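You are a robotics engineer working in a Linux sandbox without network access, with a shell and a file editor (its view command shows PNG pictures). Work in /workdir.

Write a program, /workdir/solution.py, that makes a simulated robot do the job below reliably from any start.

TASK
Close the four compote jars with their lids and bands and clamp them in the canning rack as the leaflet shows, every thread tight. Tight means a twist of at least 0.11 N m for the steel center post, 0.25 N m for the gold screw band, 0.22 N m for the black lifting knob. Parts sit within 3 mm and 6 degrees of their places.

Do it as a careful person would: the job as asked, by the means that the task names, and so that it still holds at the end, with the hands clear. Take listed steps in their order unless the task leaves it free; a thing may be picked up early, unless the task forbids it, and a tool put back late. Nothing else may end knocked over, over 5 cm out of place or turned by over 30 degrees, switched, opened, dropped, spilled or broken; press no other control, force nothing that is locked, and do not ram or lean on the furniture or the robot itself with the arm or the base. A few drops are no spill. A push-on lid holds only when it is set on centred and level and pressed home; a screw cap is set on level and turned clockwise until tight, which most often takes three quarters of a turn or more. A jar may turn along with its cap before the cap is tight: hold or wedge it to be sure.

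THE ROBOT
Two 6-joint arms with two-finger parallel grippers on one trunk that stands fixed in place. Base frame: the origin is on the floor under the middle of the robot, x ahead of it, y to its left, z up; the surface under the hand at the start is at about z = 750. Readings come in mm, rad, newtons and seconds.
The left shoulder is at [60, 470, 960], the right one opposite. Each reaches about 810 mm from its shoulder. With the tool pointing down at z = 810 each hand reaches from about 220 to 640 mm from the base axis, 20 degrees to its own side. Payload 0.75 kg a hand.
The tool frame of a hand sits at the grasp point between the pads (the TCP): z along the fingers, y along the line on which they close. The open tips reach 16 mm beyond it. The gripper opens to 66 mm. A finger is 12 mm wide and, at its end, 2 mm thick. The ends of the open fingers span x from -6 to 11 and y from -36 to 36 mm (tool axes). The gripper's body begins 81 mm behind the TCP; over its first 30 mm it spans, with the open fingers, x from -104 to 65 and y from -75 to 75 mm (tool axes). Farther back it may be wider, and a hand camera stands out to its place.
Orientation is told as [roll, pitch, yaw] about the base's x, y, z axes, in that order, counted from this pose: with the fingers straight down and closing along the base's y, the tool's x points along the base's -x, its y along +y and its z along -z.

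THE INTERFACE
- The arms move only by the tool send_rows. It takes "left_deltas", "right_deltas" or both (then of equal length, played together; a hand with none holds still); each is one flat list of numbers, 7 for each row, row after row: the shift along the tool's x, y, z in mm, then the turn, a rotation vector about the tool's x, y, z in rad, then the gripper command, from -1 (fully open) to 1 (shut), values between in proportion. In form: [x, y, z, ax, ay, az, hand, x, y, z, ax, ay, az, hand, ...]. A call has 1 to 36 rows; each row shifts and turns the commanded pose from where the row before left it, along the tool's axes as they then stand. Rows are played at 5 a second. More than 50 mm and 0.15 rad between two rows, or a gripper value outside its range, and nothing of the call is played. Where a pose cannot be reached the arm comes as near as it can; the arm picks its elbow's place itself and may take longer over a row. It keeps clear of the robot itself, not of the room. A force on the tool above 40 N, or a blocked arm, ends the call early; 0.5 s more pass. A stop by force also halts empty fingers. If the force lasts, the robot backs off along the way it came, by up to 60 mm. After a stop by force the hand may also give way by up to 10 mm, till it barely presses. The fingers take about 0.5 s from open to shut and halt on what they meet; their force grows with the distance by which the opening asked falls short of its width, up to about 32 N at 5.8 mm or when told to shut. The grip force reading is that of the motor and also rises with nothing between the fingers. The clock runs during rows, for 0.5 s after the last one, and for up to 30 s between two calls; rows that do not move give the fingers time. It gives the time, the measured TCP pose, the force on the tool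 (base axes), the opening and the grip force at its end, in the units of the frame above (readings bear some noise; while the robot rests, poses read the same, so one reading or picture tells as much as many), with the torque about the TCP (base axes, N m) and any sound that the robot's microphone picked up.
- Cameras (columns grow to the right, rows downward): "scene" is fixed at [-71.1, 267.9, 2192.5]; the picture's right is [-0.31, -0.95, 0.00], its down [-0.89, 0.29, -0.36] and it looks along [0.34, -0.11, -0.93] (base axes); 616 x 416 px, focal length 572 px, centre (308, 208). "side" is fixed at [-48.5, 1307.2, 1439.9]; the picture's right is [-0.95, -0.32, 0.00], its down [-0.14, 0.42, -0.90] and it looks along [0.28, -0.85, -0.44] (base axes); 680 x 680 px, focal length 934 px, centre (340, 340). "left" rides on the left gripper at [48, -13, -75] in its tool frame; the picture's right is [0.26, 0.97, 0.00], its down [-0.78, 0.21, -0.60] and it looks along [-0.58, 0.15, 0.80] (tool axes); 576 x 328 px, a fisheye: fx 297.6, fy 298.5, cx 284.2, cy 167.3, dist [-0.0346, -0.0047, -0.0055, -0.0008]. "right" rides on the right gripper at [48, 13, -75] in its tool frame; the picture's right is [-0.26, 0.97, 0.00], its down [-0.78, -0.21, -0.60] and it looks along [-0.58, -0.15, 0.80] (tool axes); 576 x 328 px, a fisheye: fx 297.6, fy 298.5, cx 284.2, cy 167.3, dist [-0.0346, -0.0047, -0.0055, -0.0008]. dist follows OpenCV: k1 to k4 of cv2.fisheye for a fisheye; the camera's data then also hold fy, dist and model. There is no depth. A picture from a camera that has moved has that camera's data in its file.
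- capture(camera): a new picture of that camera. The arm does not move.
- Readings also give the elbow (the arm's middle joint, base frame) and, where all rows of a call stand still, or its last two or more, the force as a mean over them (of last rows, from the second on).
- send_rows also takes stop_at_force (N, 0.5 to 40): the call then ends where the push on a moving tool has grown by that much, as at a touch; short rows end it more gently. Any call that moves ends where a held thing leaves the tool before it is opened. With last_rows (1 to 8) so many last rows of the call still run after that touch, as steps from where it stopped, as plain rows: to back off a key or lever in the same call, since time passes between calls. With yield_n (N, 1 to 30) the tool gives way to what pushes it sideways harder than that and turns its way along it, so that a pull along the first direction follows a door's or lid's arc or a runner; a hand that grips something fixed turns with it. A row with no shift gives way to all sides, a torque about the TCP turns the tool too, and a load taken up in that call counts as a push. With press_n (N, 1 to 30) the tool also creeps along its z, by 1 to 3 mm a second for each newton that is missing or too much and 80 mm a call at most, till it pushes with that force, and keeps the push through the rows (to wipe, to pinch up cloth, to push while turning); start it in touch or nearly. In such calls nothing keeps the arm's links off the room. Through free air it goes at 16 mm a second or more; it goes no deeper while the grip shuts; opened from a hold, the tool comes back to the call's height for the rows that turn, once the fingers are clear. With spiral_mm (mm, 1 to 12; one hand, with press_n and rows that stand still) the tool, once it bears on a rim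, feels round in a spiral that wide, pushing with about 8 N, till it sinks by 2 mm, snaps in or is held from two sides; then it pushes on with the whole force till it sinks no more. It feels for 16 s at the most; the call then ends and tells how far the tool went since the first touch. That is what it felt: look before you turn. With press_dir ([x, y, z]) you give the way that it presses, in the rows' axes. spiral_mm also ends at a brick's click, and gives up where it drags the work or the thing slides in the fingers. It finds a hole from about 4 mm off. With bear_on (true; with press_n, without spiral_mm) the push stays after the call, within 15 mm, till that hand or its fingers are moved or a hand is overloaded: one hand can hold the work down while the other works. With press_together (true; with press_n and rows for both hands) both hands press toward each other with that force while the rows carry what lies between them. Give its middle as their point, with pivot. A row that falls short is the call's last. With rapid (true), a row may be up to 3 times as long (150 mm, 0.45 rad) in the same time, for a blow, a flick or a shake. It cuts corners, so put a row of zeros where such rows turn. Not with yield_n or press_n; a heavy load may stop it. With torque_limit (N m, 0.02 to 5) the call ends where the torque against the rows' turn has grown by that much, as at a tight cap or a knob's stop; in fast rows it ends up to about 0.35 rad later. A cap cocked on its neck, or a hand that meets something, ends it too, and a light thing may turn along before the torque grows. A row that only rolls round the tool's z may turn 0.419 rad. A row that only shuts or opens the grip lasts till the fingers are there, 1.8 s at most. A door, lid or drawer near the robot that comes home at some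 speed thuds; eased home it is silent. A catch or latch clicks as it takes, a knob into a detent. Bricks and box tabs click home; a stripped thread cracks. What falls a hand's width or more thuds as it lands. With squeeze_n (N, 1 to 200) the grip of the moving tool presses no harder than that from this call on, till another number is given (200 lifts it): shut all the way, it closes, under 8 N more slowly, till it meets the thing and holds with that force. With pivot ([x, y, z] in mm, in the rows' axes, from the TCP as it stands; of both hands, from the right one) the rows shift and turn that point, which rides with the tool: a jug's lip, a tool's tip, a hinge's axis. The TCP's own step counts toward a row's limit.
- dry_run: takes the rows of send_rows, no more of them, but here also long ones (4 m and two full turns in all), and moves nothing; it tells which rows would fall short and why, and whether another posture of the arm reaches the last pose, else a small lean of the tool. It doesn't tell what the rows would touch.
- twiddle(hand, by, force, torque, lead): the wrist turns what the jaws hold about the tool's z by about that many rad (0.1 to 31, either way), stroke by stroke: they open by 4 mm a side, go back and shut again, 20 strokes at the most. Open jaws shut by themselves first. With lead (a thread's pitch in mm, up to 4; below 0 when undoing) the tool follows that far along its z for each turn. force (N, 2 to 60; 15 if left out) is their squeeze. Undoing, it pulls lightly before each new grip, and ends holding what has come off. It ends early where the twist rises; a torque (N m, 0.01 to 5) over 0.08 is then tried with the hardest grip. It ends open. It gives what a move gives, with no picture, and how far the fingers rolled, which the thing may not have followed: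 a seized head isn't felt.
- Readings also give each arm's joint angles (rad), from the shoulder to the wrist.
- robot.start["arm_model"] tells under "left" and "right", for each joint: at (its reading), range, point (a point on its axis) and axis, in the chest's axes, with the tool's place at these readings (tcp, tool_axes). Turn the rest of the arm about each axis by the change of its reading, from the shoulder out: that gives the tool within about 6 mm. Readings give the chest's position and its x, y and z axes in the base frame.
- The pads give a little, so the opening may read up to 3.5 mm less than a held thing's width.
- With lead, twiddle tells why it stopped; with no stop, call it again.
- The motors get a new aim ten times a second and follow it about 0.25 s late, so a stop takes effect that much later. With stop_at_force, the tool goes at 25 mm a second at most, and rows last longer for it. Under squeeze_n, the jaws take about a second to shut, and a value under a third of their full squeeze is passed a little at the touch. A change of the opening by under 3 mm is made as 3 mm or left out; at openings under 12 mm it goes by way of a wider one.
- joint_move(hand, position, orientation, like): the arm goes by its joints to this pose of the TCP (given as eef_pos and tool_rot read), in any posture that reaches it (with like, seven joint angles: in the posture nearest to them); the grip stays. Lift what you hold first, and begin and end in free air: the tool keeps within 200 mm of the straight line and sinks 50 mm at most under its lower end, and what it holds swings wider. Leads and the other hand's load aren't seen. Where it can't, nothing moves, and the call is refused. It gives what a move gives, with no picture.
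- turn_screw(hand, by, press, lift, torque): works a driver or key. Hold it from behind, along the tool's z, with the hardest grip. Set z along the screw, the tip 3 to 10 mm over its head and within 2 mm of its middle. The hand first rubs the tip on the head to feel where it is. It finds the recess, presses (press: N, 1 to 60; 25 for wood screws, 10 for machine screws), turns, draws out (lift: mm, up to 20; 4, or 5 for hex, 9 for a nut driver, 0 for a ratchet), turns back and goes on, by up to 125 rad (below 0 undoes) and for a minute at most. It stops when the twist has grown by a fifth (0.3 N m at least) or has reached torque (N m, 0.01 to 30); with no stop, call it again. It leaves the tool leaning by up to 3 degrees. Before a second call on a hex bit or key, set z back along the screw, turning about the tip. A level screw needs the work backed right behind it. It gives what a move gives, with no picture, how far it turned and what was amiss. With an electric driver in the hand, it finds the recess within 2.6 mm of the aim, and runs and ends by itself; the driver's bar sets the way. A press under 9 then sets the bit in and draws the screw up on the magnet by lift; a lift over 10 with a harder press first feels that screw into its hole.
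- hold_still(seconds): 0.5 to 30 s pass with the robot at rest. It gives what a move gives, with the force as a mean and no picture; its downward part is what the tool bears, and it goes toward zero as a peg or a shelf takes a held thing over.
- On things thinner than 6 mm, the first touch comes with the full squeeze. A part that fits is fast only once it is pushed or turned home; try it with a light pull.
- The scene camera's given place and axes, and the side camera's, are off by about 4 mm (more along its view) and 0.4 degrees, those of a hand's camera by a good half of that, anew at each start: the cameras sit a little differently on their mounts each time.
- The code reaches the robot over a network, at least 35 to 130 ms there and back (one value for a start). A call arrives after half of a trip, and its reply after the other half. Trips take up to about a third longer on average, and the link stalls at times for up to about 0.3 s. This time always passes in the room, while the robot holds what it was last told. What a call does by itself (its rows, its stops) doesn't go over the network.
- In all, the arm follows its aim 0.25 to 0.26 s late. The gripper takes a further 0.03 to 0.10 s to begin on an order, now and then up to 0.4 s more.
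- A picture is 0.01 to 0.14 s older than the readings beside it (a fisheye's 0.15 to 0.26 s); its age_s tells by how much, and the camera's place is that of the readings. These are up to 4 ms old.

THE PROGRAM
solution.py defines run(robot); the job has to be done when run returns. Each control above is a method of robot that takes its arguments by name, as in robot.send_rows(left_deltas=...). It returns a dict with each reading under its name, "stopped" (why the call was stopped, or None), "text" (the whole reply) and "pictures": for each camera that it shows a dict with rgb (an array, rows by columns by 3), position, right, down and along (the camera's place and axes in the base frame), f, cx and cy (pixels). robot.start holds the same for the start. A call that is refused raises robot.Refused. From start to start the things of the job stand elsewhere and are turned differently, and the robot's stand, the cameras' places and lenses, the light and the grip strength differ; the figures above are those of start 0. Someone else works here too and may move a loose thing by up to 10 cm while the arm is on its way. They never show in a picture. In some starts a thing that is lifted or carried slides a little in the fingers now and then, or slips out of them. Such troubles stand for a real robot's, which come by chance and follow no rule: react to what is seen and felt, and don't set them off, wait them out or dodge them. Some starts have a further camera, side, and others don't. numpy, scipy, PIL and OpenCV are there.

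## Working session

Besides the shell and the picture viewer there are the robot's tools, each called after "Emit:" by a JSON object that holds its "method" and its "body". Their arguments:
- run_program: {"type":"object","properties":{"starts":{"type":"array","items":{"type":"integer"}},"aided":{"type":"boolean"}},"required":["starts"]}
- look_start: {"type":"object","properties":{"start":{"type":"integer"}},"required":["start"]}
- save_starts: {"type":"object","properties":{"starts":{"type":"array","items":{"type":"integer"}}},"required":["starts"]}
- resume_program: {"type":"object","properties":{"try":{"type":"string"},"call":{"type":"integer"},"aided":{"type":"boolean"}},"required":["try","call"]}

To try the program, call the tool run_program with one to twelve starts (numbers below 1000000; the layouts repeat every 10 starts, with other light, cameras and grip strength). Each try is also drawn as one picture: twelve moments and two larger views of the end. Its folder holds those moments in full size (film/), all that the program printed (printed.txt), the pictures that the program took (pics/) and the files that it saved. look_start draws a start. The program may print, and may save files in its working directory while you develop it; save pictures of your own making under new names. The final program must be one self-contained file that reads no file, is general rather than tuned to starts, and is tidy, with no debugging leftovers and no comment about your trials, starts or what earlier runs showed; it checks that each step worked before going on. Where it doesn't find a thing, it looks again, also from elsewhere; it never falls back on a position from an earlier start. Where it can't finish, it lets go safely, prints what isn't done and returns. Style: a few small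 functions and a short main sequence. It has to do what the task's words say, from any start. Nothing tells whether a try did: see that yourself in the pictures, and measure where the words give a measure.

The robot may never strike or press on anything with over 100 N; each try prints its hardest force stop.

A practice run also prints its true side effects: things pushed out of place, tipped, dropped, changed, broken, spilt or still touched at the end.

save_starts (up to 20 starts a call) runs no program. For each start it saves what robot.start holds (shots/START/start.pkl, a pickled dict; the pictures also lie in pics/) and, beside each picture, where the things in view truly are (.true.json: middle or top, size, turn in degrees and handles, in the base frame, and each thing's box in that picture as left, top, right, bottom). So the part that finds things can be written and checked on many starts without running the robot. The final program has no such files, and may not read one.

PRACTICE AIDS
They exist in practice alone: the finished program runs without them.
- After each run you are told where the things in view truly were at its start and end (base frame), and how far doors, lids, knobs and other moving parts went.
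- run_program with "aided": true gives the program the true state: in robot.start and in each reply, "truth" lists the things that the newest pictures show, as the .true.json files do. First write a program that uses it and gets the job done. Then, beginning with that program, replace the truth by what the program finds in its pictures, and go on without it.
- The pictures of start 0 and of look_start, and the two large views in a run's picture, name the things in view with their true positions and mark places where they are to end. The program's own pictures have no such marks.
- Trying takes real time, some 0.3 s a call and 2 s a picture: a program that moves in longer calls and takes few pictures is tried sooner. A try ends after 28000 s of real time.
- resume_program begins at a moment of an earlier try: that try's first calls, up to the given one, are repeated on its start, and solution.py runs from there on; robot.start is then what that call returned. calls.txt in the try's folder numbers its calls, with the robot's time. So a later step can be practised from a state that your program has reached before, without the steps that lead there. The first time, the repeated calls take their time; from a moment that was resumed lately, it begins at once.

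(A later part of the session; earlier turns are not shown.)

```bash
cd /workdir; cat tmp/t8.py; ls tmp | head -50
```

```text
import sys; sys.path.insert(0,'/workdir/dev')
from off import *
import pickle,os
from scipy.optimize import least_squares
def ring(r,n,turn=0): return [(r*np.cos(turn+k*2*np.pi/n),r*np.sin(turn+k*2*np.pi/n)) for k in range(n)]
SH={
'jar':(lambda g:[Solid([(0,g[0]),(25,g[0]),(25,g[1]),(g[2],g[3]),(0,g[3])],6),Solid([(g[4],g[5]-5),(g[4],g[5]),(0,g[5])]),],[3,46,22,49,17.5,55],62),
'lid':(lambda g:[Solid([(0,g[0]),(22,g[0]),(22,g[1]),(0,14)])],[7,12],14),
'band':(lambda g:[Solid([(0,0),(27,0),(27,g[0]),(g[1],g[0]),(g[1],g[0]-2)])],[21,17],21),
'plate':(lambda g:[Solid([(0,0),(78,0),(78,g[0]),(0,g[0])]),Solid([(0,g[0]),(g[1],g[0]),(g[1],g[5]),(g[2],g[5]),(g[2],10)])]+[Solid([(g[3]+1,g[0]),(g[3],g[0]),(g[3],0)],0,a) for a in ring(g[4],4,np.pi/4)],[3,14,3.5,10,53,15],15),
'collar':(lambda g:[Solid([(0,0),(11,0),(11,g[0]),(g[1],g[0]),(g[1],5)])],[13,3.5],13),
'post':(lambda g:[Solid([(0,0),(9,0),(9,g[0]),(0,g[0])],6),Solid([(g[1],g[0]),(g[1],g[2]),(0,g[2])])],[60,3,96],96),
'knob':(lambda g:[Solid([(0,g[0]),(g[3],g[0]),(g[3],g[1]),(g[2],25),(0,25)])],[13,23,14,16],25),
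}
def kind(name):
    for k in('lid','band','plate','collar','post','knob','jar'):
        if k in name: return k
if __name__=='__main__':
  if not os.path.exists('tmp/views.pkl'):
    V=[v for r in('006_start1','006_start11','006_start14') for v in shots(r)]
    for v in V: v.tone=v.slope=None
    pickle.dump(V,open('tmp/views.pkl','wb'))
  V=pickle.load(open('tmp/views.pkl','rb'))
  K=sys.argv[1];make,g,H=SH[K];g=np.array(g,float);g0=g.copy()
  items=[]
  for v in V:
    if kind(v.tag)!=K: continue
    v.tone=cv2.GaussianBlur(np.sqrt(v.rgb+np.float32(8))*20,(0,0),.8);v.slope=[cv2.Sobel(v.tone,cv2.CV_32F,*d,scale=1/8) for d in((1,0),(0,1))]
    t=min((t for t in v.truth if kind(t['name'])==K),key=lambda t:np.linalg.norm(np.array(t['centre'])-apply(v.tool,[0,0,60])))
    if t['tilt']>3: continue
    W=pose(np.array(t['centre'])-[0,0,H/2],rot_z(np.radians(t['yaw'])));T0=inv(v.T)@W
    model=lambda T:edges([(make(g),np.eye(4))],T)
    s,T=max((slide(v,model,pose(T0[:3,3]*k,T0[:3,:3])@pose(R=rot_z(a)),45) for k in(.94,1,1.06) for a in ((0,np.pi/6) if K in('jar','post') else (0,np.pi/4) if K=='plate' else (0,))),key=lambda s:s[0])
    f=refine(v,model,T,T,[6,6,6,.04,.04,.1],(5,4,3,2,1.5,1.5));items.append([v,f.T,W,T,s])
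  for it in range(4):
    obs=[]
    for m in items:
        v=m[0];f=refine(v,lambda T:edges([(make(g),np.eye(4))],T),m[1],m[3],[6,6,6,.04,.04,.1],(2.5,2,1.5));m[1]=f.T;m[5:]=[f]
    # dimension step by coordinate search on the summed squared misses after refit
    for j in range(len(g)):
        c=[]
        ds=np.array([-1,-.5,0,.5,1])*(1.5 if it<2 else .6)
        for d in ds:
            gg=g.copy();gg[j]+=d;tot=0
            for m in items[:14]:
                v=m[0];model=lambda T:edges([(make(gg),np.eye(4))],T)
                f=refine(v,model,m[1],m[3],[6,6,6,.04,.04,.1],(2.5,1.5))
                P,D=model(f.T);uv,n=v.trace(apply(f.T,P),D@f.T[:3,:3].T);k=v.sees(uv)
                if k.sum()>8: miss,w=v.match(uv[k],n[k],3);tot+=np.mean(w/(1+(miss/.6)**2))
            c.append(tot)
        c=np.array(c);w=np.exp((c-c.max())/(.01*c.max()));g[j]+=(w*ds).sum()/w.sum()
    print(K,g)
  ims=[]
  for v,T,W,_,s,f in items:
    d=inv(W)@v.T@T;print(v.run[-2:],v.i,v.side[0],round(s,2),round(f.share,2),f.count,'d',(v.T@T)[:3,3]-W[:3,3],np.degrees(rotvec((v.T@T)[:3,:3]@W[:3,:3].T)),'sp',f.spread[:3],np.degrees(f.spread[3:]))
    P,D=edges([(make(g),np.eye(4))],T);uv=v.pixels(apply(T,P))
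    ims.append(draw(v,[(uv[v.sees(uv)],(0,255,0))],2 if K=='plate' else 3,.8,(uv.mean(0),150 if K=='plate' else 75),f'{v.i} {f.share:.2f}'))
  mont(ims[::max(1,len(ims)//6)][:6],6,.48 if K=='plate' else .64,f'tmp/fit_{K}.png')
a.png
fing.pkl
fit_band.png
fit_collar.png
fit_jar.png
fit_knob.png
fit_lid.png
fit_plate.png
fit_post.png
m.png
o1
o2
scn.py
summ.py
t1.py
t10.py
t11.py
t12.py
t13.py
t14.py
t15.py
t2.py
t20.py
t21.py
t22.py
t23.py
t3.py
t4.py
t5.py
t6.py
t7.py
t8.py
t9.py
top.py
views.pkl
```

```bash
cd /workdir; head -34 runs/009_start8/log.txt | cut -c1-200; cat tmp/t11.py; python3 tmp/t11.py 009_start8 left 30 58
```

```text
[2] travel left [300.0 620.0 1020.0] safe 809.00 err [-4.61 -3.10 -3.32] None
[4] travel right [300.0 -620.0 1020.0] safe 809.00 err [-5.03 1.41 -2.77] None
[5] survey plate(371,598)0.37 band(466,8)0.69 band(334,48)0.68 band(410,-141)0.62 band(512,-201)0.61 lid(321,-109)0.53 lid(589,-87)0.44 lid(305,-200)0.36 lid(619,33)0.31 collar(459,332)0.59 knob(582,-
[6] travel right [426.8 54.5 900.0] safe 819.00 err [-1.66 -0.10 -11.2] None
[8] travel right [398.1 13.5 900.0] safe 814.30 err [0.97 1.08 -12.5] None
[10] travel right [426.8 54.5 930.0] safe 814.30 err [-0.92 -0.03 -1.88] None
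[12] travel right [443.9 79.1 900.0] safe 814.30 err [-2.91 -4.65 -2.54] None
[13] calibrated right [-0.20 0.37 0.66 -0.48 1.72 -3.08] [515.8 184.7 -0.00] rms 2.32 mount [47.4 11.9 -75.5]
[14] travel right [300.0 -620.0 1020.0] safe 819.00 err [2.91 -1.68 8.16] None
[15] travel left [497.5 190.5 900.0] safe 856.00 err [-4.41 -0.77 -9.48] None
[17] travel left [455.4 217.5 900.0] safe 811.00 err [2.57 1.87 -7.13] None
[19] travel left [497.5 190.5 930.0] safe 811.00 err [1.22 2.15 1.59] None
[21] travel left [522.8 174.4 900.0] safe 811.00 err [-0.48 0.33 1.03] None
[22] calibrated left [0.39 0.22 -0.15 -2.25 1.26 -2.78] [512.5 176.9 0.00] rms 0.45 mount [44.8 -11.1 -74.4]
[24] travel left [300.0 620.0 1020.0] safe 856.00 err [0.56 -0.26 5.33] None
[25] survey plate(371,595)0.39 band(464,6)0.69 band(332,45)0.68 band(408,-144)0.62 band(510,-204)0.61 lid(319,-112)0.55 lid(587,-90)0.44 lid(303,-202)0.36 lid(617,30)0.27 collar(457,329)0.59 knob(578,
[26] survey plate(371,595)0.39 band(464,6)0.69 band(332,45)0.68 band(408,-144)0.62 band(510,-204)0.61 lid(319,-112)0.53 lid(587,-90)0.44 lid(303,-202)0.36 lid(617,30)0.26 collar(457,329)0.59 knob(580,
[27] travel left [369.4 119.0 918.0] safe 890.00 err [-0.67 -1.46 -1.08] None
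[28]   upright post [370.8 118.7 761.8] 0.67 85
[29] travel left [371.6 118.3 887.8] safe 889.78 err [-1.21 0.73 -0.10] None
[30]   again [-0.02 -0.41 0.26] 0.67 101
[36]   gripped True 17.50 [-0.44 -0.19 48.8] [-0.10 0.10 0.00]
[36]   seat room 84.53
[37] travel left [512.5 177.0 875.8] safe 841.99 err [-0.65 -1.18 0.70] None
[38]   held [0.36 0.41 -0.28 0.85 -0.38 -0.12] 0.62 60 at [-0.56 0.47 49.1] gap 17.50
[38]   rack [-0.09 -0.27 -0.11 0.02 0.16 0.17] 0.97 150 z 761.89 spread [0.07 0.10 0.17]
[46]   lined up False [-1.29 -0.60 11.8 -0.11 0.70 -0.28]
[47]   held [0.04 0.01 -0.08 0.01 0.09 -0.40] 0.68 65 at [-0.59 0.50 49.2] gap 17.50
[47]   rack [-0.13 0.21 0.78 -0.02 -0.05 -0.03] 1.00 146 z 762.68 spread [0.06 0.07 0.12]
[53]   lined up True [-0.34 -0.12 13.6 0.09 0.03 0.40]
[54] down 9 [0.48 0.20 8.25 0.18 -0.41 -0.02] [-2.40 1.80 -0.10] 
[55] down 6 [0.29 0.20 6.22 0.20 -0.43 -0.01] [-0.60 1.20 0.20] 
[56] down 3 [-0.32 0.17 4.89 0.02 -0.18 -0.02] [6.60 -3.40 -1.50] 
[57] press [-0.66 0.04 4.83 0.08 0.13 -0.15] [7.30 -3.50 2.20] [0.01 -1.57 -0.08 0.05 0.13 -0.22]
import sys; sys.path.insert(0,'/workdir/dev')
from off import *
c=load(sys.argv[1]);side=sys.argv[2]
class R: start=c[0][2]
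a=Arm(R,side);cmd=None;prev=None
for i,(n,k,o,e) in enumerate(c):
    if n=='joint_move' and k['hand']==side: cmd=pose(k['position'],Rotation.from_euler('xyz',k['orientation']).as_matrix()@DOWN)
    elif n=='send_rows' and side+'_deltas' in k:
        for r in np.reshape(k[side+'_deltas'],(-1,7)): cmd=cmd@nudge(r[:6])
    else: continue
    a.note(o);aim=np.degrees(a.inverse(cmd));q=np.degrees(a.read);ja=np.degrees(o[side+'_joint angles'])
    if prev is not None and int(sys.argv[3])<=i<=int(sys.argv[4]): print(i,'daim',np.array2string(aim-prev[0],formatter={'all':lambda x:f'{x:6.2f}'}),'dq',np.array2string(q-prev[1],formatter={'all':lambda x:f'{x:6.2f}'}),'lag',np.array2string(aim-q,formatter={'all':lambda x:f'{x:5.2f}'}),'q2 %.1f'%q[2])
    prev=aim,q
31 daim [  0.00   0.58   0.65   0.00  -1.73  -0.82] dq [  0.03   0.30   1.22   0.20  -2.23  -1.40] lag [-0.04 -0.12 -0.26 -0.06 -0.10 -0.09] q2 85.5
32 daim [ -0.06   5.89   3.02   0.21  -8.70   0.29] dq [ -0.09   6.01   2.77   0.23  -8.68  -0.11] lag [-0.00 -0.24 -0.01 -0.09 -0.12  0.32] q2 88.2
33 daim [  0.00   0.61   0.00  -0.03  -0.11   0.57] dq [ -0.07   0.81   0.05   0.05  -0.08   0.32] lag [ 0.07 -0.44 -0.05 -0.16 -0.16  0.57] q2 88.3
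34 daim [  0.00  -0.93   0.00  -0.10  -0.10   0.08] dq [ -0.02  -0.00   0.00  -0.18  -0.00   0.46] lag [ 0.09 -1.36 -0.06 -0.09 -0.26  0.18] q2 88.3
35 daim [  0.00  -0.22   0.00   0.12  -0.10  -0.69] dq [  0.00  -0.01  -0.01  -0.01  -0.22  -0.17] lag [ 0.09 -1.57 -0.04  0.04 -0.14 -0.34] q2 88.3
36 daim [  0.00   0.00   0.00   0.00   0.00   0.00] dq [  0.09  -0.05   0.02  -0.18   0.21  -0.22] lag [-0.01 -1.52 -0.06  0.22 -0.35 -0.12] q2 88.3
37 daim [ 15.73   8.56 -28.21  -0.67  19.36 -118.04] dq [ 15.64   7.39 -27.31  -0.51  18.80 -117.86] lag [ 0.09 -0.35 -0.97  0.06  0.21 -0.30] q2 61.0
39 daim [ -0.30   2.06   4.18   0.83  -5.94  -0.74] dq [ -0.15   1.83   3.85   0.81  -5.86  -0.93] lag [-0.07 -0.12 -0.64  0.09  0.13 -0.11] q2 64.8
40 daim [ -0.00  -1.54   0.00  -0.14  -0.40   0.60] dq [  0.00  -0.01  -0.02  -0.22  -0.03   0.42] lag [-0.07 -1.66 -0.63  0.17 -0.24  0.07] q2 64.8
41 daim [  0.00   0.00  -0.00   0.03  -0.40  -0.30] dq [ -0.02   0.00  -0.02   0.21  -0.59  -0.14] lag [-0.05 -1.66 -0.60 -0.01 -0.05 -0.08] q2 64.8
42 daim [ -0.00  -0.00   0.00   0.13   0.49   0.00] dq [  0.01  -0.02   0.00  -0.12   0.01   0.01] lag [-0.06 -1.64 -0.61  0.24  0.42 -0.10] q2 64.8
43 daim [  0.00   0.00   0.00  -0.20   0.22   0.00] dq [  0.01  -0.00  -0.11  -0.06   0.75   0.02] lag [-0.07 -1.64 -0.49  0.09 -0.11 -0.11] q2 64.7
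44 daim [  0.00   0.00   0.00   0.08  -0.31   0.00] dq [ -0.00  -0.04  -0.01   0.19  -0.17  -0.12] lag [-0.06 -1.60 -0.48 -0.02 -0.26  0.01] q2 64.7
45 daim [  0.00   0.00   0.00   0.15  -0.16   0.18] dq [ -0.01  -0.04   0.02   0.02  -0.02  -0.00] lag [-0.06 -1.56 -0.50  0.11 -0.39  0.19] q2 64.7
46 daim [  0.00   1.52   0.00  -0.11  -0.19   0.11] dq [ -0.00   0.05   0.29  -0.02  -0.88   0.35] lag [-0.05 -0.09 -0.78  0.03  0.29 -0.06] q2 65.0
48 daim [  0.00   0.20  -0.99  -0.05   0.93  -0.65] dq [  0.01   0.44  -0.48  -0.01   0.77  -0.36] lag [-0.06 -0.32 -1.29 -0.02  0.45 -0.35] q2 64.5
49 daim [ -0.00  -1.73  -0.00  -0.06   0.23  -0.25] dq [ -0.03  -0.02  -0.30  -0.11   0.51  -0.28] lag [-0.03 -2.03 -0.99  0.03  0.17 -0.32] q2 64.2
50 daim [ -0.00  -0.22   0.00   0.06  -0.00   0.00] dq [  0.00   0.01  -0.11   0.13   0.11  -0.50] lag [-0.03 -2.26 -0.88 -0.05  0.06  0.17] q2 64.1
51 daim [  0.00  -0.17   0.00   0.00   0.15   0.25] dq [  0.03  -0.08   0.02  -0.22   0.01   0.51] lag [-0.06 -2.35 -0.90  0.17  0.20 -0.09] q2 64.1
52 daim [  0.00  -0.10   0.00  -0.08   0.00   0.00] dq [  0.01  -0.01  -0.08  -0.02   0.03   0.12] lag [-0.07 -2.45 -0.81  0.11  0.17 -0.21] q2 64.0
53 daim [  0.00   0.00  -0.00   0.14  -0.00  -0.21] dq [ -0.02  -0.11  -0.02   0.20   0.04  -0.54] lag [-0.04 -2.34 -0.80  0.04  0.13  0.12] q2 64.0
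54 daim [ -0.00   2.50   0.00  -0.00  -0.07   0.19] dq [ -0.02   0.63  -0.12  -0.00  -0.07   0.40] lag [-0.03 -0.48 -0.68  0.04  0.12 -0.09] q2 63.9
55 daim [  0.00   0.37   0.00   0.00  -0.09   0.00] dq [  0.00   0.22  -0.00  -0.02  -0.19   0.00] lag [-0.03 -0.32 -0.68  0.06  0.22 -0.09] q2 63.9
56 daim [ -0.00  -2.26   0.93  -0.00  -1.16  -0.00] dq [ -0.07  -0.04   0.35   0.14  -0.60  -0.10] lag [ 0.04 -2.54 -0.10 -0.08 -0.34  0.02] q2 64.2
57 daim [  0.03   0.77   0.40  -0.00  -0.00   0.00] dq [  0.06  -0.19   0.38  -0.13  -0.48   0.24] lag [ 0.01 -1.57 -0.08  0.05  0.13 -0.22] q2 64.6
```

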